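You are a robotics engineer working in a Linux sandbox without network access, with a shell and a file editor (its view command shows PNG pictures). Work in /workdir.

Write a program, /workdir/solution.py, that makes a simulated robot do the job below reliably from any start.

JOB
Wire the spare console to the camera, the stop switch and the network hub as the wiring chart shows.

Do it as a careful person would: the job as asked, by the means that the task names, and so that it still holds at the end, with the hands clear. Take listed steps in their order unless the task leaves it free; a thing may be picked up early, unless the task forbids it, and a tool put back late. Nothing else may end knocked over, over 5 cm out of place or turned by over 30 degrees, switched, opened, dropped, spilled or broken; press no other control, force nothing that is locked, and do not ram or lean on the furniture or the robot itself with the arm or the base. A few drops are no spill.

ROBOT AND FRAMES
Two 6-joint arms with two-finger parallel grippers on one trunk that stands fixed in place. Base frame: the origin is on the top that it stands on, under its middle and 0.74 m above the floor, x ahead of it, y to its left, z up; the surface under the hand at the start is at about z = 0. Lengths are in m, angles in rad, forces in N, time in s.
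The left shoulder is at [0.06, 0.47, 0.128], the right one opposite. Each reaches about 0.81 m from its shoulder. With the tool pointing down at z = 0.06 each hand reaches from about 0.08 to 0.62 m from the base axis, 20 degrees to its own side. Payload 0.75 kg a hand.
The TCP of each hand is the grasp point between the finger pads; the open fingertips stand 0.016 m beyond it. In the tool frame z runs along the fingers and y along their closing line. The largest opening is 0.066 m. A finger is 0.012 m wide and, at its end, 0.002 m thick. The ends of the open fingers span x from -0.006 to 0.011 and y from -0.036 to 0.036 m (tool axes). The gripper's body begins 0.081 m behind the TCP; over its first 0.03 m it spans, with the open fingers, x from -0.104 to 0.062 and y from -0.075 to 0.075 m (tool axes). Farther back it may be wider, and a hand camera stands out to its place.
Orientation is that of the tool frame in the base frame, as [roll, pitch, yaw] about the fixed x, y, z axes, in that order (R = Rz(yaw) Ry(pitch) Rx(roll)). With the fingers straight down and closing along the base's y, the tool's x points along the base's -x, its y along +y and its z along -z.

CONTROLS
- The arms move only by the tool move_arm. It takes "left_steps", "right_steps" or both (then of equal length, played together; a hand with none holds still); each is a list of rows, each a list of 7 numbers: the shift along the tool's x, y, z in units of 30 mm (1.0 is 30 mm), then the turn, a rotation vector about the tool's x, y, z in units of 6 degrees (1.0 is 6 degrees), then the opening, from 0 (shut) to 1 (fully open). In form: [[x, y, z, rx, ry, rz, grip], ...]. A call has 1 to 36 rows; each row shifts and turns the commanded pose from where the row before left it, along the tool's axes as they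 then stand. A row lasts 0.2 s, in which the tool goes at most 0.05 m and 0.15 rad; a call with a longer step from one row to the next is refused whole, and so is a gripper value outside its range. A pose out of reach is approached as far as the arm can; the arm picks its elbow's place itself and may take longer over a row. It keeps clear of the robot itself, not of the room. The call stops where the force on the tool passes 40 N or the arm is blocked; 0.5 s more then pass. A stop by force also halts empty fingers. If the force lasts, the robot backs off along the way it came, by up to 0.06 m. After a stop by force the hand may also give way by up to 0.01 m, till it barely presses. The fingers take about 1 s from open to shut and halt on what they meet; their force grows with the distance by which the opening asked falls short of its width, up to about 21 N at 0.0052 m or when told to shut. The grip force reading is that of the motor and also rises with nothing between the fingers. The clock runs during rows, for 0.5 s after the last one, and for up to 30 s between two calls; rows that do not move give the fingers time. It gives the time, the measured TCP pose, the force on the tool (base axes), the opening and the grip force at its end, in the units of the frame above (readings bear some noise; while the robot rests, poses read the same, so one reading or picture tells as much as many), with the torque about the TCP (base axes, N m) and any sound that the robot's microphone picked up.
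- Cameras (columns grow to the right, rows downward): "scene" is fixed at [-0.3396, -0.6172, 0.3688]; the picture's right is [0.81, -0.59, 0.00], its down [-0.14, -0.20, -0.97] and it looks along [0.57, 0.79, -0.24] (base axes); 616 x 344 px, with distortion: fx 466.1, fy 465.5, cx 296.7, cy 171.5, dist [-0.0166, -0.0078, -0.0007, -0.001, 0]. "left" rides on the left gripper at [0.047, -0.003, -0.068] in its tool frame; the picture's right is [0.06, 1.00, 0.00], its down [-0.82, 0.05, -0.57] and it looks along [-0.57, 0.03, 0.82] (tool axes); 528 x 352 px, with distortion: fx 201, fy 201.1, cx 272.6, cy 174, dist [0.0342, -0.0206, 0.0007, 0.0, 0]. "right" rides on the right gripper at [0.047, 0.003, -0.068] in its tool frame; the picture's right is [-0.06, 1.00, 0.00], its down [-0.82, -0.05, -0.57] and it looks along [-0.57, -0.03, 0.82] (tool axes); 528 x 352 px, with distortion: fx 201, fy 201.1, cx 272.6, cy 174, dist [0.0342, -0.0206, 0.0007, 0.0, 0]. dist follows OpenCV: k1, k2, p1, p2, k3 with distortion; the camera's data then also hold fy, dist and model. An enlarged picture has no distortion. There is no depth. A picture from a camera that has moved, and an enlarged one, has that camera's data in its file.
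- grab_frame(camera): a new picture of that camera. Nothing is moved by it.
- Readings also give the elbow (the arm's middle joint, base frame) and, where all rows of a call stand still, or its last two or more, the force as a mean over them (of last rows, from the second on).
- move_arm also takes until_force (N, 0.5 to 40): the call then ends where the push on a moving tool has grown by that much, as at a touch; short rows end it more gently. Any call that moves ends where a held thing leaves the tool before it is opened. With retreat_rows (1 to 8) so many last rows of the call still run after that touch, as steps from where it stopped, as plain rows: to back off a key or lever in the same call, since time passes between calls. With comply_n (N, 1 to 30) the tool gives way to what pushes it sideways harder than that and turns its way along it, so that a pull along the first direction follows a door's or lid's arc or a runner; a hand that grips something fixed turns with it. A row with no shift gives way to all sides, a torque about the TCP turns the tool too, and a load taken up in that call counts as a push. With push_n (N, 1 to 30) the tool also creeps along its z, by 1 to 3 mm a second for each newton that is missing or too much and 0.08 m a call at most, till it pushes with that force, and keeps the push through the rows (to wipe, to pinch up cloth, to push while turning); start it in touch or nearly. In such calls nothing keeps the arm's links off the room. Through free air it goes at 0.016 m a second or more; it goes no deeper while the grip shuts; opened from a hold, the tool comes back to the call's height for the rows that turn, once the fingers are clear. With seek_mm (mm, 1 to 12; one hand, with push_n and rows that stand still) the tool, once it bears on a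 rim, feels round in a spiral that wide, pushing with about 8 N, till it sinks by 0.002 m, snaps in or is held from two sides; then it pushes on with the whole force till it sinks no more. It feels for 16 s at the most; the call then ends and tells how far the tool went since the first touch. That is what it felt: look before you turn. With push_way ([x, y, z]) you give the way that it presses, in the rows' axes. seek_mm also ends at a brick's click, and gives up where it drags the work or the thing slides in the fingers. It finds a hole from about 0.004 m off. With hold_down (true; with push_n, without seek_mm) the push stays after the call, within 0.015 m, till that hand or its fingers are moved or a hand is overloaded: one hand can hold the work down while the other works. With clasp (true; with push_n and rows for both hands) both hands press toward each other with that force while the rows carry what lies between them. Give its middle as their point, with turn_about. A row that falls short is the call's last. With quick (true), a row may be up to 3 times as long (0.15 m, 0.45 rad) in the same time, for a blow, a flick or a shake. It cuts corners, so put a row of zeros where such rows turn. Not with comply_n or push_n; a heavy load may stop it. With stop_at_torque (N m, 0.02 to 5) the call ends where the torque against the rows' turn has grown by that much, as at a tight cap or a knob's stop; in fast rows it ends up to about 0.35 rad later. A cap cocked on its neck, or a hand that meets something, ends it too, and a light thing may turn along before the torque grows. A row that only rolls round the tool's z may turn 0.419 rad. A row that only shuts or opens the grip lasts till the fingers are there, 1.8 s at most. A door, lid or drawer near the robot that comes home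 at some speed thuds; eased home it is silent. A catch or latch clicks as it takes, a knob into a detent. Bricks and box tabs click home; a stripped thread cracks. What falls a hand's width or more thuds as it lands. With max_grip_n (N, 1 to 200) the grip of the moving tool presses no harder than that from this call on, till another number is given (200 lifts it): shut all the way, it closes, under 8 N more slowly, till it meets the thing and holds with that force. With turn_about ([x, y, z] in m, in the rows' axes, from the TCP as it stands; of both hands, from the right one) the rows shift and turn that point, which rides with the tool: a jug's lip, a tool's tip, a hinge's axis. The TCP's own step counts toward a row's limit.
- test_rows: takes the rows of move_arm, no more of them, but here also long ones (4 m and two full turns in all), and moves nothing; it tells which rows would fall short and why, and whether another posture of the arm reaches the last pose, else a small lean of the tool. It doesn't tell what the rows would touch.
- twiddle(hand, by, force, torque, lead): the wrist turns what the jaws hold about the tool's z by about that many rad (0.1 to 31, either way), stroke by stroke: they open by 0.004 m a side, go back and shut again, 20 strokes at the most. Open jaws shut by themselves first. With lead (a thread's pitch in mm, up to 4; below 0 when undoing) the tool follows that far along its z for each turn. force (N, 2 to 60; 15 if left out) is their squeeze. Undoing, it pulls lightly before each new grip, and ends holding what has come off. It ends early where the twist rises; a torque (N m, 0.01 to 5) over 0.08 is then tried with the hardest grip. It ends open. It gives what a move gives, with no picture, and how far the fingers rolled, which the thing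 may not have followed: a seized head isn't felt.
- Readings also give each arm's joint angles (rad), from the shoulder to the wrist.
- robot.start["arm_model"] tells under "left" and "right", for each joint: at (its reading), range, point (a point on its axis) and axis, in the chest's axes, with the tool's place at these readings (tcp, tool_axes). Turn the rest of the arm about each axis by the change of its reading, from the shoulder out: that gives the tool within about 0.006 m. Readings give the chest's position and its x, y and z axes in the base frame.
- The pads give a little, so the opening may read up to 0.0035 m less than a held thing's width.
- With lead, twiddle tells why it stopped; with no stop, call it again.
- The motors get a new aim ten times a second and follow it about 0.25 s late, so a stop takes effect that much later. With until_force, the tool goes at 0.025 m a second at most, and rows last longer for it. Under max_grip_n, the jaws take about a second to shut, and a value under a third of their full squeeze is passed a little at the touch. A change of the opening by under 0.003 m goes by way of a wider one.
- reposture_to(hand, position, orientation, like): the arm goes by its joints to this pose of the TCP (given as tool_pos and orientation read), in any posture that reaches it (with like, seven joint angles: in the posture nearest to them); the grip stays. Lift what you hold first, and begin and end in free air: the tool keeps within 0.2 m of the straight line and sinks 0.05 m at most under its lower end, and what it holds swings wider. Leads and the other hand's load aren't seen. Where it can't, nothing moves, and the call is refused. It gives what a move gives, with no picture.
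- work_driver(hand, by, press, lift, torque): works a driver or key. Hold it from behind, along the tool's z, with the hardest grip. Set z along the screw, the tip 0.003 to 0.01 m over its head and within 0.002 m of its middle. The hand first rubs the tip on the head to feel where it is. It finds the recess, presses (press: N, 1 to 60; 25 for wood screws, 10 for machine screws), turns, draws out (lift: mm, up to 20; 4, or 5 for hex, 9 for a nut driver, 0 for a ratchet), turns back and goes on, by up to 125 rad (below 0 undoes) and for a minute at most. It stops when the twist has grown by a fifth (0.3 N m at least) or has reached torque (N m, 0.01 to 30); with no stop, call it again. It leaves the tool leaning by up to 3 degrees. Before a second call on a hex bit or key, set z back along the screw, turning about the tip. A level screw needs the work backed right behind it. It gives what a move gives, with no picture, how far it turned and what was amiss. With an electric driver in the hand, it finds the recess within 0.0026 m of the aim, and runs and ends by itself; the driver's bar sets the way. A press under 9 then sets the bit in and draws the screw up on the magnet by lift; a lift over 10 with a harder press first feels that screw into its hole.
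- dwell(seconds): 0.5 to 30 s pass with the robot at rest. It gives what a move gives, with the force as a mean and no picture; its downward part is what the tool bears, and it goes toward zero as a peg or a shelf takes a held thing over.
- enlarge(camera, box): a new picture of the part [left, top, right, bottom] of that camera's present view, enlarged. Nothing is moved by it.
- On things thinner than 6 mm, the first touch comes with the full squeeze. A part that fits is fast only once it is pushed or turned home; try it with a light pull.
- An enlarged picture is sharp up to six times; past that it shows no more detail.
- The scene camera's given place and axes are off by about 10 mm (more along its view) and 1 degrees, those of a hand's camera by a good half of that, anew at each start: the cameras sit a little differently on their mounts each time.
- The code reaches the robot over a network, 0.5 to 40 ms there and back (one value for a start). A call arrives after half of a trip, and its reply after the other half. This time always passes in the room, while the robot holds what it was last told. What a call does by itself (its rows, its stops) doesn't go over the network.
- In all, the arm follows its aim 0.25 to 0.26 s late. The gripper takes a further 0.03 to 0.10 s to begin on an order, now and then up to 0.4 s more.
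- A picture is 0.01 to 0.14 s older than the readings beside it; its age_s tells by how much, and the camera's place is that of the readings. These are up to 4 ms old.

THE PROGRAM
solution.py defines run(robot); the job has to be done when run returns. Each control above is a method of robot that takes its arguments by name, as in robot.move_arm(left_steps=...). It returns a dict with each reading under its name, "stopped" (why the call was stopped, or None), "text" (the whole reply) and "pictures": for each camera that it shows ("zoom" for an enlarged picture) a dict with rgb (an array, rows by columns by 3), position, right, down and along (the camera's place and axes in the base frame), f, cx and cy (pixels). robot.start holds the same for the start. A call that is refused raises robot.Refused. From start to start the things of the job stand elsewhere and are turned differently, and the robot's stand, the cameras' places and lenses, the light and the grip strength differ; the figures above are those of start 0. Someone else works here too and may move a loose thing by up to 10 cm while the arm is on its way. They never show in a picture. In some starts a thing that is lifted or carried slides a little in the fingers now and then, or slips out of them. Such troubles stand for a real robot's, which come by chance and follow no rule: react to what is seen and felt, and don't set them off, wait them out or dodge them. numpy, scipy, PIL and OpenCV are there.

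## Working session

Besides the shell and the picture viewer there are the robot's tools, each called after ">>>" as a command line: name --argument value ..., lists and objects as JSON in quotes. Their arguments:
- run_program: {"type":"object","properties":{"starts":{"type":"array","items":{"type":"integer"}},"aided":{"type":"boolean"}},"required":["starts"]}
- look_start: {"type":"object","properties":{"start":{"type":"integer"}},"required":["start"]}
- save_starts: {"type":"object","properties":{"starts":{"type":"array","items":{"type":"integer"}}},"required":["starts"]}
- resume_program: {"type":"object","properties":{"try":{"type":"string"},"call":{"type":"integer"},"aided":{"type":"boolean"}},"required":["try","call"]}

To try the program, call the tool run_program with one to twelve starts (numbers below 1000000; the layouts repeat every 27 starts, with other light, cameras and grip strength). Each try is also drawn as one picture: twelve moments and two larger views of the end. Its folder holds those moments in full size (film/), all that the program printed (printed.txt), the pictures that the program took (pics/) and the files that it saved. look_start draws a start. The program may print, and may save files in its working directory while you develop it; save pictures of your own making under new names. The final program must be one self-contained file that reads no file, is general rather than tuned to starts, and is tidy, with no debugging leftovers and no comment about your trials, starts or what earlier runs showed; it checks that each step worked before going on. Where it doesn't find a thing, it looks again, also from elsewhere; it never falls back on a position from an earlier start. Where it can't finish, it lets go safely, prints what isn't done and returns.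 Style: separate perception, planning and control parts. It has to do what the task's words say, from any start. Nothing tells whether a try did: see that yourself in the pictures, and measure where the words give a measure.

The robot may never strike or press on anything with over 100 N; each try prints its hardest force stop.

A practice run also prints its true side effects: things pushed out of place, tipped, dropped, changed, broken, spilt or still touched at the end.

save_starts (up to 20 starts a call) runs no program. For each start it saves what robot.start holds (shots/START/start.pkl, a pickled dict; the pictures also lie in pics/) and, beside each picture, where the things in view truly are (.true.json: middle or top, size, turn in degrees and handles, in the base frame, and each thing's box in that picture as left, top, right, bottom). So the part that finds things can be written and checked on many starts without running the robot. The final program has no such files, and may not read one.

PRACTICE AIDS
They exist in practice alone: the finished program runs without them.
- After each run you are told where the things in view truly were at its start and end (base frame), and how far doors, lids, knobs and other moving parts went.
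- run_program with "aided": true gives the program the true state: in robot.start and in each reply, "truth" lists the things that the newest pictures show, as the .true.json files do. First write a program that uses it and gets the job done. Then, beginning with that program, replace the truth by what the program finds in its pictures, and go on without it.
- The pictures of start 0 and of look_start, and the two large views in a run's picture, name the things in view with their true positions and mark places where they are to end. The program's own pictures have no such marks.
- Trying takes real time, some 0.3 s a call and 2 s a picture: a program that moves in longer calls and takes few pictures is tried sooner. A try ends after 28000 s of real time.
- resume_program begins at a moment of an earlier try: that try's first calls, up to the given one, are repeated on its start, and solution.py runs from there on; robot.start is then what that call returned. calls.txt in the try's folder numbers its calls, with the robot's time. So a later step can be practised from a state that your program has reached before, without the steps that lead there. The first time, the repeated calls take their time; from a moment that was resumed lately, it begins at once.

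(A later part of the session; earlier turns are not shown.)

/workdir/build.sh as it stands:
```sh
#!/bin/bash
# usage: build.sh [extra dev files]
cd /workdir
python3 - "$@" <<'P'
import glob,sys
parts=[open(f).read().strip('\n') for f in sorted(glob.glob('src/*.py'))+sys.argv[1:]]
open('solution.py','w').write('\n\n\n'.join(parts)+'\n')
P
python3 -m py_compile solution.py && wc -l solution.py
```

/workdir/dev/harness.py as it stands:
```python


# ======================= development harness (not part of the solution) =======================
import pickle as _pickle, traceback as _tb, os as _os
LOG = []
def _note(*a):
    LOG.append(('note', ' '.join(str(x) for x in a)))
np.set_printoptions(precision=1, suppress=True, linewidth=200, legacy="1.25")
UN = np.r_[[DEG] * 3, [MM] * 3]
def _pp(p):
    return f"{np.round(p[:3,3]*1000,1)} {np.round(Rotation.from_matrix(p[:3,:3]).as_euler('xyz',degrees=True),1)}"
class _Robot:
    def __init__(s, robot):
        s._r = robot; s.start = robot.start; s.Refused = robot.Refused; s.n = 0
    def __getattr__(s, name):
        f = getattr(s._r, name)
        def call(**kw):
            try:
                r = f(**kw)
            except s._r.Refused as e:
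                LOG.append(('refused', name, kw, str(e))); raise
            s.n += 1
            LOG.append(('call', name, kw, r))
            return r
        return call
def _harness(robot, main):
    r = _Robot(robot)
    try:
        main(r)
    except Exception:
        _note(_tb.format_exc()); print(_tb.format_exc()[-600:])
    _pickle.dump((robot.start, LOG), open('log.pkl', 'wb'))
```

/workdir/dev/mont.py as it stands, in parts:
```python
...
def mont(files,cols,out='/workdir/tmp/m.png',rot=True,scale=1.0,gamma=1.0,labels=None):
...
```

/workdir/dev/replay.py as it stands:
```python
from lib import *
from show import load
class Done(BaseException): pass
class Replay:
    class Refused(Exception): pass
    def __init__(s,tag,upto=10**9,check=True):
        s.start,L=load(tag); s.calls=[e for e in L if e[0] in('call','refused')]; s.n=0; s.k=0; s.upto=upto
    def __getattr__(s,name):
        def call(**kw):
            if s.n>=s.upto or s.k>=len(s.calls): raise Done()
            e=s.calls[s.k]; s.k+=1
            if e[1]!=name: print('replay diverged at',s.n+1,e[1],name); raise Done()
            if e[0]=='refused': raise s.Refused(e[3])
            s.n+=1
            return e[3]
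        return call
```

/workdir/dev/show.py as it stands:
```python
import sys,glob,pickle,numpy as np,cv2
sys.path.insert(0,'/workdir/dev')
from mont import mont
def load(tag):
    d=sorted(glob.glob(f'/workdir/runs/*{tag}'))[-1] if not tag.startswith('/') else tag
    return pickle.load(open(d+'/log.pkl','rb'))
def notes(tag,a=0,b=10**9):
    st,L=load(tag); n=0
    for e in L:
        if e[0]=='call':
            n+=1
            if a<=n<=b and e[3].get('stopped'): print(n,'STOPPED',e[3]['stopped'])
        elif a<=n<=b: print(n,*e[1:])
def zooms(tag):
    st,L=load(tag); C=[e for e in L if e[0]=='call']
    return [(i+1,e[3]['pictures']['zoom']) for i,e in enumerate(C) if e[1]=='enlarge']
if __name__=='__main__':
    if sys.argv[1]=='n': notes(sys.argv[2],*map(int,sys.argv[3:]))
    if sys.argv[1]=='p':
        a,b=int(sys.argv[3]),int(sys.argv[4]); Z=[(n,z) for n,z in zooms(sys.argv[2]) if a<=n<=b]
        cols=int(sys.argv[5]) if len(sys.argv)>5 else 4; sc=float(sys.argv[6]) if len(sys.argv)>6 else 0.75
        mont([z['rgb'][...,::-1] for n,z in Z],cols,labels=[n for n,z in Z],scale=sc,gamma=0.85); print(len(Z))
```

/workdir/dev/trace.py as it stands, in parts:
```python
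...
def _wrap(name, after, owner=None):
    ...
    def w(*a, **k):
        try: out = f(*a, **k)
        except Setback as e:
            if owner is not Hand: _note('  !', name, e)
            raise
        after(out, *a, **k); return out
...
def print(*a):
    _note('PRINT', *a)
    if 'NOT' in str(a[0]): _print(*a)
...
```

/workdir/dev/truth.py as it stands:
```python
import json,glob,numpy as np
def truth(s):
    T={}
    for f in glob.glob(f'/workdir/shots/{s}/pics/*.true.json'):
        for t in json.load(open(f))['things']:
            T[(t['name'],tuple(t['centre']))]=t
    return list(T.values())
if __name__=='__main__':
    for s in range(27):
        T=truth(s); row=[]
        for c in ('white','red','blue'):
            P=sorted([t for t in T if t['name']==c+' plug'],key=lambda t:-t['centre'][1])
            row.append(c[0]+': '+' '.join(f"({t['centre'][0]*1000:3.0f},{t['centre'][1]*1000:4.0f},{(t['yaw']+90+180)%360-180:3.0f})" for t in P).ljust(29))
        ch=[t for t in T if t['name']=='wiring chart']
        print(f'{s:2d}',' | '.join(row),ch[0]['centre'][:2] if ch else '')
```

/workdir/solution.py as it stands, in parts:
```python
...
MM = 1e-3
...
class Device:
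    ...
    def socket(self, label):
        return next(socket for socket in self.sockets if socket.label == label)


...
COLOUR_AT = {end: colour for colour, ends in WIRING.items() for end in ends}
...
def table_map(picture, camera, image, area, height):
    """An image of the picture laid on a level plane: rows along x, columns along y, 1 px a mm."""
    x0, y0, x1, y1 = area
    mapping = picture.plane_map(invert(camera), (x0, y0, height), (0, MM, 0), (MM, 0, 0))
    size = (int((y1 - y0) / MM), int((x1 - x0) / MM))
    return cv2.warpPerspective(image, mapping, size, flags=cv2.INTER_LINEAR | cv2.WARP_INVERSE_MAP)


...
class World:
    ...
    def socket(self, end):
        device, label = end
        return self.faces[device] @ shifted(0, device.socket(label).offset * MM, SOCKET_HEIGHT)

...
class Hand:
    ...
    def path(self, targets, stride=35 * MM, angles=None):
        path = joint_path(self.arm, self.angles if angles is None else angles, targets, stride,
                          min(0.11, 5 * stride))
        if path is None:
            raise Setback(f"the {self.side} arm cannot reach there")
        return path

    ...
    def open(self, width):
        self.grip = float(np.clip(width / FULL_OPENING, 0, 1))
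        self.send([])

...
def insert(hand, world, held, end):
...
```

>>> run_program --starts '[0,5,7]'

```text
start 0: the program ran to its end; ended at 1030 s after 661 calls; force stops 0; side effects: none; picture: runs/014_start0/film.png
truly, at the start (base frame, m): white lead middle [0.17, 0.133, 0.002]; white plug middle [0.255, 0.221, 0.006], turned -71.0 degrees; white plug middle [0.29, 0.116, 0.006], turned -71.0 degrees; red lead middle [0.169, -0.014, 0.004]; red plug middle [0.297, 0.021, 0.007], turned -94.0 degrees; red plug middle [0.276, -0.088, 0.007], turned -101.0 degrees; blue lead middle [0.108, -0.168, 0.004]; blue plug middle [0.228, -0.135, 0.007], turned -100.0 degrees; blue plug middle [0.207, -0.243, 0.007], turned -101.0 degrees; wiring chart middle [0.562, 0.098, 0.183], turned -95.0 degrees
truly, at the end (base frame, m): white lead middle [0.256, 0.17, 0.018]; white plug middle [0.326, 0.221, 0.035], turned -91.0 degrees; white plug middle [0.327, -0.026, 0.036], turned -90.0 degrees; red lead middle [0.267, 0.218, 0.04]; red plug middle [0.336, 0.345, 0.036], turned -90.0 degrees; red plug middle [0.336, 0.026, 0.036], turned -90.0 degrees; blue lead middle [0.217, -0.162, 0.013]; blue plug middle [0.331, -0.078, 0.036], turned -89.0 degrees; blue plug middle [0.331, -0.26, 0.036], turned -90.0 degrees; torch middle [0.584, -0.55, 0.022], turned 105.0 degrees; mug middle [0.584, 0.56, 0.048], turned 130.0 degrees; wiring chart middle [0.562, 0.098, 0.183], turned -95.0 degrees

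start 5: the program ran to its end; ended at 630 s after 395 calls; force stops 0; side effects: none; picture: runs/014_start5/film.png
truly, at the start (base frame, m): white lead middle [0.264, 0.213, 0.002]; white plug middle [0.342, 0.306, 0.006], turned -67.0 degrees; white plug middle [0.385, 0.205, 0.006], turned -67.0 degrees; red lead middle [0.204, 0.034, 0.003]; red plug middle [0.33, 0.069, 0.007], turned -99.0 degrees; red plug middle [0.312, -0.039, 0.007], turned -99.0 degrees; blue lead middle [0.23, -0.348, 0.003]; blue plug middle [0.321, -0.265, 0.007], turned -74.0 degrees; blue plug middle [0.352, -0.37, 0.007], turned -74.0 degrees; wiring chart middle [0.653, 0.08, 0.183], turned -92.0 degrees
truly, at the end (base frame, m): white lead middle [0.326, 0.145, 0.012]; white plug middle [0.427, 0.22, 0.034], turned -90.0 degrees; white plug middle [0.427, -0.026, 0.036], turned -90.0 degrees; red lead middle [0.318, 0.169, 0.013]; red plug middle [0.435, 0.345, 0.036], turned -90.0 degrees; red plug middle [0.436, 0.026, 0.036], turned -91.0 degrees; blue lead middle [0.315, -0.184, 0.012]; blue plug middle [0.431, -0.078, 0.036], turned -90.0 degrees; blue plug middle [0.431, -0.26, 0.036], turned -90.0 degrees

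start 7: the program ran to its end; ended at 860 s after 537 calls; force stops 0; side effects: none; picture: runs/014_start7/film.png
truly, at the start (base frame, m): white lead middle [0.176, 0.157, 0.002]; white plug middle [0.23, 0.265, 0.006], turned -54.0 degrees; white plug middle [0.295, 0.176, 0.006], turned -54.0 degrees; red lead middle [0.186, 0.026, 0.004]; red plug middle [0.314, 0.054, 0.007], turned -103.0 degrees; red plug middle [0.288, -0.053, 0.007], turned -101.0 degrees; blue lead middle [0.16, -0.177, 0.003]; blue plug middle [0.262, -0.107, 0.007], turned -82.0 degrees; blue plug middle [0.276, -0.217, 0.007], turned -82.0 degrees; wiring chart middle [0.601, -0.012, 0.183], turned -88.0 degrees
truly, at the end (base frame, m): white lead middle [0.266, 0.17, 0.012]; white plug middle [0.377, 0.27, 0.036], turned -89.0 degrees; white plug middle [0.377, 0.025, 0.036], turned -91.0 degrees; red lead middle [0.29, 0.185, 0.016]; red plug middle [0.386, 0.395, 0.036], turned -90.0 degrees; red plug middle [0.386, 0.076, 0.036], turned -90.0 degrees; blue lead middle [0.269, -0.108, 0.013]; blue plug middle [0.381, -0.028, 0.036], turned -90.0 degrees; blue plug middle [0.38, -0.21, 0.036], turned -91.0 degrees; torch middle [0.634, -0.5, 0.022], turned 105.0 degrees
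```

```bash
cd /workdir; for s in 0 5 7; do echo == $s; python3 dev/show.py n 014_start$s | grep -E "^[0-9]+ (ERRAND|PUSHED|SEATED|SETBACK|SURVEY|STOPPED|  !)" | cut -c1-260; done
```

```text
== 0
37 SURVEY {'CONSOLE': (350.4, 0.4, 0.1), 'STOP SWITCH': (350.4, 345.7, 0.2), 'CAMERA': (350.8, 220.3, 0.2), 'HUB': (350.8, -259.3, 0.2)} [('l', 'CAMERA'), ('l', 'DATA'), ('l', 'OUT'), ('l', 'STOP'), ('r', '2'), ('r', 'CAMERA'), ('r', 'NET'), ('r', 'STOP')] wor
73 ERRAND ('left', 'white', 'DATA', False, 25, False, '[276.5 228.5   5.2] [ 0.  0. 20.]') {'white': [(276, 228, 20, 0.0), (312, 123, 20, 0.0)], 'red': [(293, -90, -10, 0.0), (314, 22, 0, 0.1)], 'blue': [(248, -138, -10, 0.1), (228, -245, -10, 0.0)]}
101 PUSHED white True snap [-0.4  0.1  0.5 -1.2  0.3  0.5]
106 SEATED DATA [-0.5  1.1  0.4 -1.5  0.2  0. ]
141 ERRAND ('right', 'blue', '2', False, 25, False, '[ 228.2 -245.4    6.6] [  0.   0. -10.]') {'white': [(313, 122, 20, 0.0)], 'red': [(293, -90, -10, 0.0), (314, 22, 0, 0.1)], 'blue': [(248, -138, -10, 0.1), (228, -245, -10, 0.0)]}
172 PUSHED blue True snap [ 0.1 -0.6 -0.1  0.8 -0.4 -0. ]
177 SEATED 2 [-0.3 -0.3  0.1  1.2 -0.4 -0.7]
211 ERRAND ('left', 'white', 'CAMERA', False, 25, False, '[312.5 123.5   5.2] [ 0.  0. 20.]') {'white': [(312, 123, 20, 0.0)], 'red': [(293, -90, -10, 0.0), (314, 22, 0, 0.1)], 'blue': [(248, -137, -10, 0.0)]}
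240 PUSHED white True snap [-0.2  0.6 -0.2  0.1 -0.1  0.1]
245 SEATED CAMERA [-1.3  2.4 -1.2 -0.2 -0.2  0.1]
258 ERRAND ('right', 'red', 'STOP', False, 25, False, '[293.2 -91.1   7. ] [  0.   0. -10.]') {'red': [(289, -15, 0, 1.0), (293, -91, -10, 0.0)], 'blue': [(249, -137, -10, 0.0)]}
302 PUSHED red True snap [ 0.4 -0.4 -0.4  0.6 -0.3  0.6]
308 SEATED STOP [-0.3  1.4  0.  -0.1 -0.1  0.4]
320 ERRAND ('right', 'blue', 'NET', False, 25, False, '[ 260.6 -132.8    6.6] [  0.   0. -20.]') {'red': [(288, -13, 0, 1.0)], 'blue': [(261, -133, -20, 0.0)]}
351 PUSHED blue True snap [ 0.4 -0.3 -0.4  1.3 -0.3 -0.2]
356 SEATED NET [ 1.8  0.8  1.2  0.7 -0.4 -0.6]
393 ERRAND ('left', 'red', 'OUT', False, 25, False, '[292.2 -17.1   7. ] [  0.   0. -10.]') {'red': [(292, -17, -10, 1.0)]}
411   ! sight_held the red plug does not sit well in the fingers
411   ! sight_plug_and_socket the red plug does not sit well in the fingers
422 SETBACK the red plug does not sit well in the fingers
425 SEATED OUT None
427 SEATED OUT None
430 SEATED OUT None
435 SEATED 2 [-0.1 -0.6 -0.   0.9 -0.2 -0.8]
438 SEATED CAMERA None
440 SEATED CAMERA None
443 SEATED CAMERA None
446 SEATED STOP [ 0.2  0.6 -0.7 -0.3 -0.1  0.3]
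450 SEATED NET [ 2.   0.7  1.1  0.3  0.2 -0.6]
454 SEATED DATA [-0.5  0.5 -0.7 -1.2  0.2 -0.3]
466 ERRAND ('left', 'white', None, '[210.1 125.1   5.2] [0.  0.  0.1]', 0, False, '[234.1 163.7   5.2] [   0.    0. -130.]') {'white': [(234, 164, -130, 0.0)], 'red': [(294, 309, -30, 1.0)]}
469   ! sight_lying the white plug is not where it was seen
470 SETBACK the white plug is not where it was seen
484 ERRAND ('left', 'white', None, '[260.1 125.2   5.2] [0.  0.  0.1]', 0, False, '[237.2 164.7   5.2] [   0.    0. -140.]') {'white': [(237, 165, -140, 0.0)], 'red': [(295, 304, -30, 1.0)]}
487   ! sight_lying the white plug is not where it was seen
488 SETBACK the white plug is not where it was seen
501 ERRAND ('left', 'red', 'OUT', False, 25, False, '[296. 301.   7.] [  0.   0. -30.]') {'white': [(233, 173, -160, 0.0)], 'red': [(296, 301, -30, 1.0)]}
549 PUSHED red True snap [ 0.6 -0.2 -0.1  0.8  0.3  0.6]
553 SEATED OUT [ 0.   8.1  0.4 -0.4  0.3 -3.1]
565 ERRAND ('left', 'white', None, '[160.  174.9   5.2] [0.  0.  0.1]', 15, False, '[207.7 182.2   5.2] [   0.    0. -170.]') {'white': [(208, 182, -170, 0.0)]}
598 ERRAND ('left', 'white', 'CAMERA', False, 25, False, '[159.3 141.    5.2] [  0.   0. -30.]') {'white': [(159, 141, -30, 0.0)]}
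629 PUSHED white True snap [-0.   0.5  0.3  0.  -0.1 -0.3]
634 SEATED CAMERA [ 0.   1.4  0.3 -0.7  0.3  0.2]
638 SEATED 2 [-0.4 -0.3 -0.1  0.8 -0.3 -0.9]
643 SEATED STOP [-0.1  0.6 -0.3 -0.6 -0.2  0.2]
648 SEATED NET [ 1.7  0.8  0.7  0.5 -0.2 -0.4]
653 SEATED OUT [-0.3  8.6  0.7 -0.7  0.2 -3.5]
656 SEATED DATA [-0.8 -0.7 -1.2 -1.   0.3 -0.4]
== 5
34 SURVEY {'CAMERA': (450.5, 216.1, -0.2), 'CONSOLE': (448.3, -3.8, -0.4), 'STOP SWITCH': (451.5, 341.7, -0.2), 'HUB': (446.3, -263.9, -0.5)} [('l', 'CAMERA'), ('l', 'DATA'), ('l', 'OUT'), ('l', 'STOP'), ('r', '2'), ('r', 'CAMERA'), ('r', 'NET'), ('r', 'STOP')
45 ERRAND ('right', 'blue', 'NET', False, 25, False, '[ 337.1 -266.6    6.6] [ 0.  0. 10.]') {'white': [(410, 207, 20, 0.0), (366, 309, 20, 0.0)], 'red': [(325, -44, -10, 0.0), (346, 65, -10, 0.0)], 'blue': [(337, -267, 10, 0.0), (356, -375, 10, 0.0)]}
75 PUSHED blue True snap [ 0.  -0.2 -0.4  0.8 -0.5 -0.3]
80 SEATED NET [-0.2  0.5 -0.1  0.7 -0.6 -0.5]
91 ERRAND ('right', 'blue', '2', False, 25, False, '[ 357.5 -370.     6.6] [  0.   0. -30.]') {'white': [(410, 206, 20, 0.0), (366, 308, 20, 0.0)], 'red': [(326, -44, -10, 1.0), (345, 64, -10, 0.0)], 'blue': [(357, -370, -30, 0.0)]}
123 PUSHED blue True snap [-0.1 -0.5 -0.2  1.  -0.2 -0.1]
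128 SEATED 2 [-0.1  0.9 -0.1  0.5 -0.1 -0.8]
138 ERRAND ('left', 'white', 'DATA', False, 25, False, '[367.4 309.5   5.2] [ 0.  0. 20.]') {'white': [(410, 207, 20, 0.0), (367, 309, 20, 0.0)], 'red': [(325, -44, -10, 1.0), (346, 64, -10, 0.0)]}
171 PUSHED white True snap [ 0.2 -0.  -0.3 -1.   0.3  0.4]
176 SEATED DATA [ 0.1  1.2 -0.3 -1.   0.7  0. ]
187 ERRAND ('left', 'red', 'OUT', False, 25, False, '[346.1  63.9   7. ] [  0.   0. -10.]') {'white': [(410, 206, 20, 0.7)], 'red': [(326, -44, -10, 1.0), (346, 64, -10, 0.0)]}
230 PUSHED red True snap [-0.7 -1.  -0.1 -0.5 -0.1  0.8]
235 SEATED OUT [ 0.1  4.2 -0.  -1.5 -0.3 -0.9]
247 ERRAND ('left', 'red', 'STOP', False, 25, False, '[318.5 -45.9   7. ] [  0.   0. -70.]') {'white': [(410, 206, 20, 0.7)], 'red': [(319, -46, -70, 1.0)]}
289 PUSHED red True snap [-0.8 -0.7  0.3  0.6  0.   0.5]
294 SEATED STOP [ 0.6  0.7 -0.7  0.3  0.2  0.1]
306 ERRAND ('left', 'white', 'CAMERA', False, 33, False, '[410.4 206.5   5.2] [ 0.  0. 20.]') {'white': [(410, 206, 20, 0.7)]}
336 PUSHED white True snap [-0.2  0.3  0.1  0.   0.1 -0.1]
342 SEATED CAMERA [-0.2  1.3  0.  -0.4  0.2  0.3]
347 SEATED OUT [ 0.7  3.1  0.  -1.4 -0.6 -1. ]
351 SEATED 2 [-0.4  0.7 -0.1  0.5 -0.5 -0.7]
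354 SEATED STOP [ 1.1  0.6 -0.5  0.   0.3  0.1]
359 SEATED NET [-0.2  0.5  0.1  0.5 -0.3 -0.5]
364 SEATED DATA [-0.  -2.5 -0.5 -2.1  0.3 -0.3]
386 PUSHED white True NO SNAP [ 0.1 -2.7 -0.6 -0.6 -0.2 -0.2]
391 SEATED DATA [ 0.  -2.6 -0.2 -1.1  0.4 -0.2]
== 7
39 SURVEY {'CONSOLE': (399.2, 53.8, 0.2), 'STOP SWITCH': (398.6, 399.2, 0.3), 'CAMERA': (399.0, 273.9, 0.4), 'HUB': (399.5, -206.4, 0.3)} [('l', 'CAMERA'), ('l', 'DATA'), ('l', 'NET'), ('l', 'OUT'), ('l', 'STOP'), ('r', '2'), ('r', 'CAMERA'), ('r', 'NET')] wor
73 ERRAND ('left', 'white', 'DATA', False, 25, False, '[248.4 281.3   5.2] [ 0.  0. 40.]') {'white': [(319, 187, 30, 0.0), (248, 281, 40, 0.0)], 'red': [(303, -52, -10, 0.0), (331, 56, -10, 0.0)], 'blue': [(281, -102, 10, 1.0), (296, -210, 10, 0.1)]}
108 PUSHED white False NO SNAP [ 0.3  0.5  0.1 -2.6  0.7 -4.5]
129 PUSHED white True snap [-0.1  0.  -0.2  0.1  0.2 -0.1]
134 SEATED DATA [-0.2  0.8  0.1 -0.8  0.3  0.2]
168 ERRAND ('right', 'blue', '2', False, 25, False, '[ 295.9 -210.6    6.6] [ 0.  0. 10.]') {'white': [(319, 187, 30, 0.0)], 'red': [(303, -51, -10, 0.0), (330, 57, -10, 0.0)], 'blue': [(281, -102, 10, 1.0), (296, -211, 10, 0.0)]}
207 PUSHED blue True snap [-0.  -0.  -0.5 -0.4 -0.4 -0.3]
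212 SEATED 2 [-0.7 -0.6 -0.6  0.6 -0.5 -0.8]
247 ERRAND ('left', 'red', 'STOP', False, 25, False, '[303.9 -52.1   7. ] [  0.   0. -10.]') {'white': [(319, 187, 30, 0.0)], 'red': [(304, -52, -10, 0.0), (331, 56, -10, 0.0)], 'blue': [(281, -102, 10, 1.0)]}
283 PUSHED red True snap [-0.5 -0.7 -0.1  0.3  0.3  0.4]
288 SEATED STOP [ 0.5  0.7 -0.6 -0.5  0.1  0.6]
322 ERRAND ('right', 'blue', 'NET', False, 25, False, '[ 289.3 -107.     6.6] [  0.   0. -30.]') {'white': [(318, 187, 30, 0.0)], 'red': [(333, 56, -10, 1.0)], 'blue': [(289, -107, -30, 0.2)]}
366 PUSHED blue True snap [ 0.1  0.2 -0.6  0.8 -0.4 -0.2]
371 SEATED NET [ 0.1  0.5 -0.2  0.2 -0.3 -0.4]
406 ERRAND ('left', 'white', 'CAMERA', False, 25, False, '[319.  187.    5.2] [ 0.  0. 30.]') {'white': [(319, 187, 30, 0.0)], 'red': [(335, 51, -20, 1.0)]}
441 PUSHED white True snap [-0.1  0.1  0.1  0.3  0.3 -0.2]
446 SEATED CAMERA [ 0.2  0.9  0.4 -0.5  0.6  0.1]
459 ERRAND ('left', 'red', 'OUT', False, 25, False, '[299.7  20.    7. ] [  0.   0. -30.]') {'red': [(300, 20, -30, 1.0)]}
510 PUSHED red True snap [-0.3 -1.2  0.   0.6 -0.3  1.8]
514 SEATED OUT [-0.7  7.3  0.5  0.2  0.1 -4. ]
518 SEATED 2 [-0.5 -1.1 -0.9  0.3 -0.2 -0.6]
523 SEATED STOP [ 0.3  0.6  0.1 -0.8  0.1  0.6]
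525 SEATED CAMERA [-0.3  0.1 -0.9 -0.4  0.5  0.1]
528 SEATED DATA [-0.3  0.   0.6 -0.8  0.2  0.1]
532 SEATED NET [-0.1 -0.5  0.1  0.5 -0.4 -0.4]
```

View /workdir/runs/014_start0/film.png

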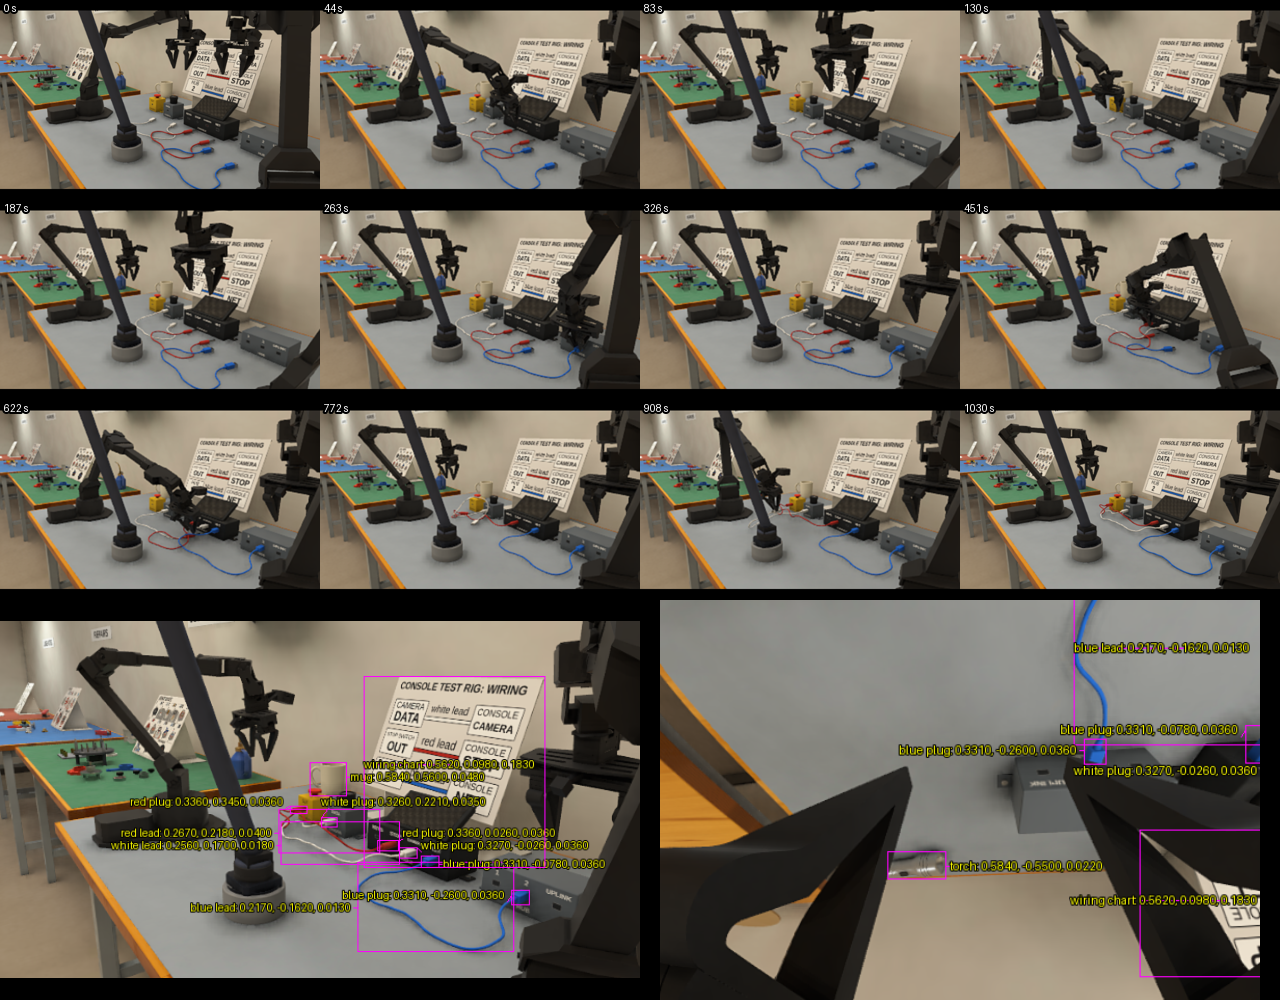

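```bash
cd /workdir; python3 dev/show.py n 014_start0 240 445 | grep -vE "lean|fit_plug|run_up" | cut -c1-220; python3 dev/show.py p 014_start0 245 443 6 0.5
```

```text
240 PUSHED white True snap [-0.2  0.6 -0.2  0.1 -0.1  0.1]
245 SEATED CAMERA [-1.3  2.4 -1.2 -0.2 -0.2  0.1]
251   scan left 0 {'red': [0.92, 0.76, 0.66, 0.64], 'blue': []}
256   scan right 0 {'red': [0.92, 0.76, 0.66, 0.64, 1.23, 1.05, 0.94, 0.83], 'blue': [1.22, 0.83, 0.68, 0.68, 0.75, 0.7, 0.67, 0.65]}
258 ERRAND ('right', 'red', 'STOP', False, 25, False, '[293.2 -91.1   7. ] [  0.   0. -10.]') {'red': [(289, -15, 0, 1.0), (293, -91, -10, 0.0)], 'blue': [(249, -137, -10, 0.0)]}
261   lying red [291.4 -89.3   5.3] [ -0.4  -0.4 -10.5] moved [-0.5 -2.   1.5 -1.6]
261   hold 0.0 8.0 crowd 0.0
264   lying red [291.4 -89.4   5.8] [ -0.5  -0.1 -10.5] moved [ 0.  -0.  -0.1  0.5]
267     lower 0.3 F [-0.2  1.7  1.3]
268   closes True 12.6
270   held [-16.9  -0.    4.3] [-179.9  -24.6 -179.9] change [ 0.8  0.  -0.1 -0.2 -0.2  0.2]
273   held [-16.6  -0.1   3.9] [ 179.9  -24.9 -179.8] change [-0.1  0.3 -0.1 -0.4 -0.   0.2]
276   held [-16.8  -0.1   4.2] [ 179.9  -24.6 -179.7] change [-0.  -0.3 -0.   0.3  0.  -0.1]
276   socket corr [-0.1  0.2 -0.1] tip [ 0.  -0.6  0.1 -6.7  0.  -0.5]
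282   held [-16.8  -0.1   4.1] [ 179.9  -24.6 -179.7] change [-0.  -0.  -0.  -0.  -0.   0.1]
282   socket corr [ 0.3  0.3 -0.2] tip [-0.1 -0.1 -0.2 -2.7 -0.4  0.7]
286   held [-16.9  -0.1   4.3] [ 179.6  -24.5 -179.6] change [-0.2 -0.1 -0.1  0.2 -0.  -0.1]
286   socket corr [0.2 0.2 0. ] tip [-0.  -0.1  0.1 -1.6  0.  -0.2]
302 PUSHED red True snap [ 0.4 -0.4 -0.4  0.6 -0.3  0.6]
308 SEATED STOP [-0.3  1.4  0.  -0.1 -0.1  0.4]
313   scan left 0 {'red': [0.85, 0.68, 0.67, 0.66], 'blue': [0.71, 0.66]}
319   scan right 0 {'red': [0.85, 0.68, 0.67, 0.66, 1.06, 0.68, 0.65, 0.63], 'blue': [0.71, 0.66, 1.1, 0.74, 0.69, 0.69, 0.73, 0.69, 0.66, 0.66]}
320 ERRAND ('right', 'blue', 'NET', False, 25, False, '[ 260.6 -132.8    6.6] [  0.   0. -20.]') {'red': [(288, -13, 0, 1.0)], 'blue': [(261, -133, -20, 0.0)]}
323   lying blue [ 257.5 -135.9    5.1] [ -0.2   0.  -27.6] moved [-7.6 -1.8 -4.  -1.5]
323   hold 0.0 8.0 crowd 0.0
326   lying blue [ 257.8 -136.1    5.3] [ -0.   -0.1 -27.8] moved [-0.1  0.3 -0.1  0.2]
329     lower 0.2 F [-0.4  0.2  2. ]
330   closes True 13.7
332   held [-13.6  -0.    1.9] [ 179.5  -24.3 -179.7] change [-0.2 -0.6 -0.2 -0.5 -0.5  0.8]
335   held [-13.6  -0.1   2. ] [ 179.7  -24.7 -179.5] change [ 0.3  0.4 -0.1  0.1 -0.  -0.1]
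338   held [-13.8  -0.    2.2] [ 179.5  -24.5 -179.5] change [-0.2 -0.1 -0.   0.2  0.  -0.1]
338   socket corr [-0.7  0.2 -0.1] tip [-0.1 -0.1  0.5 -6.1  0.7  0.1]
342   held [-13.8  -0.    2.2] [ 179.6  -24.2 -179.5] change [ 0.1 -0.3 -0.   0.1  0.   0. ]
342   socket corr [-0.5  0.2 -0.1] tip [ 0.1 -0.5 -0.3 -2.9  0.   0.3]
351 PUSHED blue True snap [ 0.4 -0.3 -0.4  1.3 -0.3 -0.2]
356 SEATED NET [ 1.8  0.8  1.2  0.7 -0.4 -0.6]
361   scan left 0 {'red': [0.86, 0.69, 0.67, 0.67]}
367   scan right 0 {'red': [0.86, 0.69, 0.67, 0.67, 0.91, 0.66, 0.66, 0.61]}
373   scan left 1 {'red': [0.86, 0.69, 0.67, 0.67, 0.91, 0.66, 0.66, 0.61, 0.58, 0.55, 0.53, 0.51]}
379   scan right 1 {'red': [0.86, 0.69, 0.67, 0.67, 0.91, 0.66, 0.66, 0.61, 0.58, 0.55, 0.53, 0.51, 0.6, 0.57, 0.54, 0.5]}
385   scan left 2 {'red': [0.86, 0.69, 0.67, 0.67, 0.91, 0.66, 0.66, 0.61, 0.58, 0.55, 0.53, 0.51, 0.6, 0.57, 0.54, 0.5, 1.08, 0.67, 0.65, 0.65]}
391   scan right 2 {'red': [0.86, 0.69, 0.67, 0.67, 0.91, 0.66, 0.66, 0.61, 0.58, 0.55, 0.53, 0.51, 0.6, 0.57, 0.54, 0.5, 1.08, 0.67, 0.65, 0.65, 1.06, 0.82, 0.7, 0.66]}
393 ERRAND ('left', 'red', 'OUT', False, 25, False, '[292.2 -17.1   7. ] [  0.   0. -10.]') {'red': [(292, -17, -10, 1.0)]}
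396   lying red [291.2 -16.4   5.4] [-0.2 -0.3 -6.4] moved [ 3.6 -1.1  0.5 -1.6]
396   hold 4.0 8.0 crowd 1.0
399   lying red [290.9 -16.5   5.7] [-0.3 -0.3 -6.1] moved [ 0.4 -0.3 -0.1  0.3]
402     lower -0.1 F [-0.1 -0.1  3.4]
403   closes True 12.9
405   held [-10.    0.2   0.9] [-179.7  -26.3  179.1] change [ 0.1  1.2  0.8 -0.   1.4  0.3]
408   held [-3.7 -0.2 15.4] [-179.9  -47.6  179.8] change [  0.2  21.3  -0.7   0.8  -0.4 -15.8]
411   ! sight_held the red plug does not sit well in the fingers
411   ! sight_plug_and_socket the red plug does not sit well in the fingers
411 PRINT Setback: the red plug does not sit well in the fingers.
418     lower -0.1 F [1.9 0.  7.3]
422 SETBACK the red plug does not sit well in the fingers
425 SEATED OUT None
427 SEATED OUT None
430 SEATED OUT None
435 SEATED 2 [-0.1 -0.6 -0.   0.9 -0.2 -0.8]
438 SEATED CAMERA None
440 SEATED CAMERA None
443 SEATED CAMERA None
48
```

View /workdir/tmp/m.png

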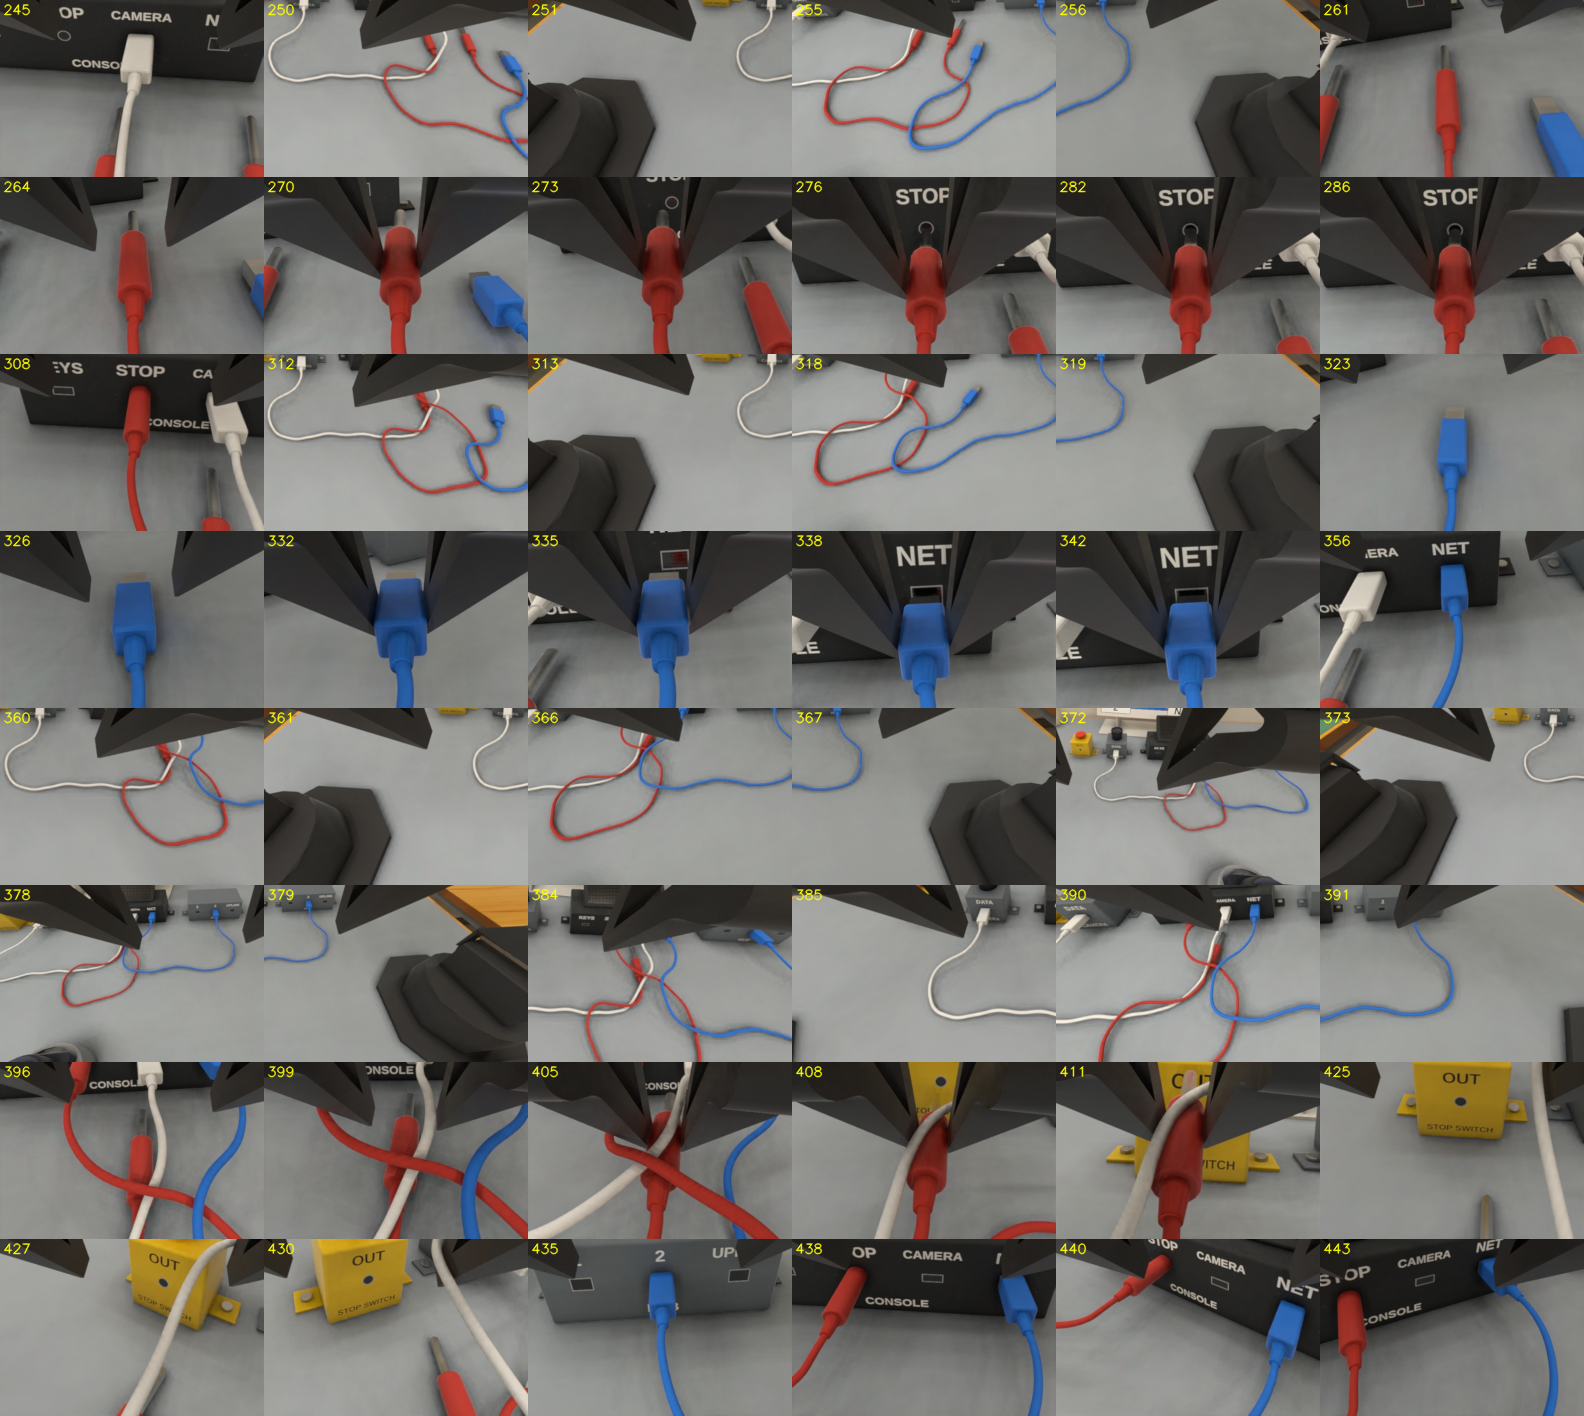

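```bash
cd /workdir/dev; python3 truth.py
```

```text
 0 w: (255, 221, 19) (290, 116, 19) | r: (297,  21, -4) (276, -88,-11) | b: (228,-135,-10) (207,-243,-11) [0.562, 0.098]
 1 w: (393, 357,-28) (341, 260,-28) | r: (392, 142,-34) (331,  51,-34) | b: (373,-130,  4) (381,-239,  4) [0.656, 0.175]
 2 w: (119, 296, 17) (152, 191, 17) | r: (160, -10, 29) (213,-106, 29) | b: (154,-206,-23) (112,-307,-23) [0.522, -0.067]
 3 w: ( 94, 281, 15) (123, 175, 15) | r: (184, -96, 14) (211,-203, 14) | b: (124,-233,-30) ( 65,-325,-32) 
 4 w: (346, 242,  8) (361, 133,  8) | r: (289,  15, -3) (284, -95, -3) | b: (352,-239, -5) (342,-349, -5) [0.613, -0.168]
 5 w: (342, 306, 23) (385, 205, 23) | r: (330,  69, -9) (312, -39, -9) | b: (321,-265, 16) (352,-370, 16) [0.653, 0.08]
 6 w: (204, 219, 30) (258, 123, 30) | r: (349,  11, -2) (347, -99, -1) | b: (413,-244,-24) (369,-345,-24) [0.666, -0.054]
 7 w: (230, 265, 36) (295, 176, 36) | r: (314,  54,-13) (288, -53,-11) | b: (262,-107,  8) (276,-217,  8) [0.601, -0.012]
 8 w: (277, 314,  7) (291, 205,  7) | r: (325,  21, 22) (365, -81, 21) | b: (403,-137,-30) (347,-232,-30) [0.678, 0.171]
 9 w: (354, 189,-38) (286, 102,-38) | r: (347,  -6, -9) (330,-114, -9) | b: (263,-235,-26) (215,-334,-26) [0.596, 0.008]
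10 w: (376, 382, 16) (406, 276, 15) | r: (405,  19,  7) (418, -91,  6) | b: (411,-151,-20) (375,-255,-19) [0.612, 0.06]
11 w: (253, 277, 20) (291, 174, 19) | r: (377, 104,-39) (307,  18,-37) | b: (307,-267, 32) (366,-360, 32) [0.598, -0.154]
12 w: (271, 318, 28) (323, 221, 28) | r: (301, 113, -3) (298,   3, -2) | b: (350,-170,-33) (290,-262,-33) [0.613, 0.181]
13 w: (254, 329, 37) (321, 242, 37) | r: (262, 176, 36) (327,  88, 36) | b: (204,-160, 39) (274,-245, 39) [0.622, -0.067]
14 w: (390, 442,  4) (397, 332,  4) | r: (388,  20, 17) (421, -84, 17) | b: (265,-120,  1) (267,-230,  1) [0.628, 0.027]
15 w: (358, 365,-27) (309, 267,-27) | r: (253,  88, 22) (294, -14, 22) | b: (287,-169,  9) (305,-277,  9) [0.585, -0.041]
16 w: (379, 439,-11) (359, 331,-11) | r: (402, 161,-28) (350,  64,-28) | b: (303, -48,  3) (308,-157,  2) [0.653, 0.184]
17 w: (367, 265, 31) (423, 171, 31) | r: (394, 219, -2) (390, 109, -2) | b: (372,-167,-11) (351,-275,-11) [0.653, 0.089]
18 w: (293, 220, 27) (342, 121, 27) | r: (329,  43, 22) (371, -58, 23) | b: (335,-132,-23) (292,-233,-23) [0.651, -0.081]
19 w: (323, 265, 29) (377, 169, 29) | r: (367,  74,  8) (383, -34,  8) | b: (276,-217, 30) (331,-312, 30) [0.632, 0.005]
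20 w: (279, 252,-28) (227, 155,-28) | r: (348,  84,-13) (323, -23,-13) | b: (294,-146, 11) (314,-254, 11) [0.567, 0.036]
21 w: (207, 282, 16) (236, 176, 16) | r: (323,   2, -2) (320,-108, -2) | b: (250,-226,-28) (202,-326,-25) [0.578, -0.006]
22 w: (188, 224, 32) (247, 131, 32) | r: (260, -96,-16) (229,-210,-20) | b: (278,-152,  3) (283,-262,  2) [0.529, -0.042]
23 w: (346, 292,  1) (348, 182,  0) | r: (361, 138,-16) (332,  32,-16) | b: (316, -77,-24) (274,-179,-22) [0.628, 0.067]
24 w: (341, 375,  8) (356, 266,  8) | r: (324, 207, 34) (387, 117, 37) | b: (381, -53, -7) (367,-162, -7) [0.651, 0.097]
25 w: (367, 324,-25) (321, 224,-25) | r: (337,  66, 23) (380, -35, 23) | b: (347,-308, -4) (339,-417, -4) [0.652, 0.025]
26 w: (280, 320, 30) (335, 225, 30) | r: (386, 138,-14) (359,  32,-14) | b: (291,-101, -5) (281,-210, -5) [0.633, 0.098]
```

```bash
cd /workdir; cat dev/mont.py; python3 - <<'P'
import cv2,numpy as np
ims=[]
for s in (0,5,7):
    import glob
    fs=sorted(glob.glob(f'runs/014_start{s}/film/*'))
    print(fs[-3:])
P
ls runs/014_start5; ls runs/014_start5/pics | wc -l; du -sh runs; df -h /workdir | tail -1
```

```text
import sys,cv2,numpy as np
def mont(files,cols,out='/workdir/tmp/m.png',rot=True,scale=1.0,gamma=1.0,labels=None):
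    ims=[]
    for i,f in enumerate(files):
        im=cv2.imread(f) if isinstance(f,str) else f
        if rot: im=im[::-1,::-1]
        im=np.ascontiguousarray(im)
        if gamma!=1: im=(255*(im/255.)**gamma).astype(np.uint8)
        if scale!=1: im=cv2.resize(im,None,fx=scale,fy=scale,interpolation=cv2.INTER_AREA if scale<1 else cv2.INTER_CUBIC)
        lab=labels[i] if labels else (f.split('/')[-1][:-4] if isinstance(f,str) else '')
        cv2.putText(im,str(lab),(3,14),0,0.45,(0,255,255),1,cv2.LINE_AA)
        ims.append(im)
    h=max(i.shape[0] for i in ims); w=max(i.shape[1] for i in ims)
    n=(len(ims)+cols-1)//cols
    M=np.zeros((n*h,cols*w,3),np.uint8)
    for k,im in enumerate(ims):
        M[k//cols*h:k//cols*h+im.shape[0],k%cols*w:k%cols*w+im.shape[1]]=im
    cv2.imwrite(out,M)
if __name__=='__main__':
    import argparse
    a=argparse.ArgumentParser(); a.add_argument('files',nargs='+'); a.add_argument('-c',type=int,default=3); a.add_argument('-s',type=float,default=1); a.add_argument('-g',type=float,default=1); a.add_argument('-n',action='store_true'); a.add_argument('-o',default='/workdir/tmp/m.png')
    a=a.parse_args(); mont(a.files,a.c,a.o,not a.n,a.s,a.g)
['runs/014_start0/film/09_772s.png', 'runs/014_start0/film/10_908s.png', 'runs/014_start0/film/11_1030s.png']
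['runs/014_start5/film/09_432s.png', 'runs/014_start5/film/10_535s.png', 'runs/014_start5/film/11_630s.png']
['runs/014_start7/film/09_669s.png', 'runs/014_start7/film/10_744s.png', 'runs/014_start7/film/11_860s.png']
calls.txt
film
film.png
log.pkl
pics
printed.txt
solution.py
178
948M	runs
/dev/vda        252G  2.5G   79G   3% /
```

```bash
cd /workdir; cat >> dev/trace.py <<'E'
def _mosaic(o, s, picture, camera, area):
    if not hasattr(s, 'rgb'): s.rgb = np.zeros((1100, 1600, 3), np.uint8)
    rgb = table_map(picture, camera, np.ascontiguousarray(picture.rgb), area, 3 * MM)
    ok = table_map(picture, camera, np.float32(picture.hidden == 0), area, 3 * MM) > 0.99
    r, c = np.round((area[:2] - s.CORNER) / MM).astype(int)
    k = s.rgb[r:r + rgb.shape[0], c:c + rgb.shape[1]]; k[ok] = rgb[ok]
_wrap('add', _mosaic, Clutter)
def _top(o, w, cl, plugs, *a):
    LOG.append(('top', cv2.resize(cl.rgb[300:800, 350:1300], None, fx=0.5, fy=0.5, interpolation=cv2.INTER_AREA), {e[1]: (w.socket(e)[:2, 3], e in w.seated) for e in COLOUR_AT}, plugs, o and (o.colour, o.plug[:2, 3], w.socket(o.end)[:2, 3] if o.end else o.spot[:2, 3])))
_wrap('plan_errand', _top)
E
python3 - <<'P'
import re
s=open('/workdir/dev/show.py').read()
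s=s.replace("        elif a<=n<=b: print","        elif a<=n<=b and e[0]!='top': print")
s=s.replace("if __name__=='__main__':","""def tops(tag):
    st,L=load(tag); n=0; out=[]
    for e in L:
        n+=e[0]=='call'
        if e[0]=='top':
            im=np.ascontiguousarray(e[1][...,::-1]); px=lambda p:(int((p[1]+0.45)*500),int(p[0]*500))
            for l,(p,seated) in e[2].items(): cv2.circle(im,px(p),4,(0,255,0) if seated else (255,255,255),1)
            for c,v in e[3].items():
                for p in v: cv2.line(im,px(p[:2,3]),px(p[:2,3]+0.02*p[:2,0]),(0,255,255),1)
            if e[4]: cv2.arrowedLine(im,px(e[4][1]),px(e[4][2]),(255,0,255),1,tipLength=0.05)
            out.append((f'{tag[-7:]} {n}',im))
    return out
if __name__=='__main__':
    if sys.argv[1]=='t':
        T=sum((tops(t) for t in sys.argv[3:]),[]); mont([i for _,i in T],int(sys.argv[2]),labels=[n for n,_ in T])""")
open('/workdir/dev/show.py','w').write(s)
P
cat > dev/retrace.py <<'E'
# replays a run with the current dev build and writes its log anew (same code version needed)
import sys,os,glob,pickle
sys.path.insert(0,'/workdir/dev')
from replay import Replay,Done
tag=sys.argv[1]; g={}
exec(compile(open('/workdir/solution.py').read(),'solution.py','exec'),g)
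d=f'/workdir/tmp/re_{tag}'; os.makedirs(d,exist_ok=True); r=Replay(tag); os.chdir(d)
try: g['run'](r)
except Done: pickle.dump((r.start,g['LOG']),open('log.pkl','wb'))
E
./build.sh dev/harness.py dev/trace.py; time (python3 dev/retrace.py 014_start0 & python3 dev/retrace.py 014_start5; wait; python3 dev/retrace.py 014_start7); python3 dev/show.py t 4 /workdir/tmp/re_014_start0 /workdir/tmp/re_014_start5 /workdir/tmp/re_014_start7
```

```text
1820 solution.py
replay diverged at 345 move_arm enlarge
replay diverged at 438 enlarge move_arm
replay diverged at 521 move_arm enlarge
real	4m14.221s
user	5m28.680s
sys	0m3.702s
```

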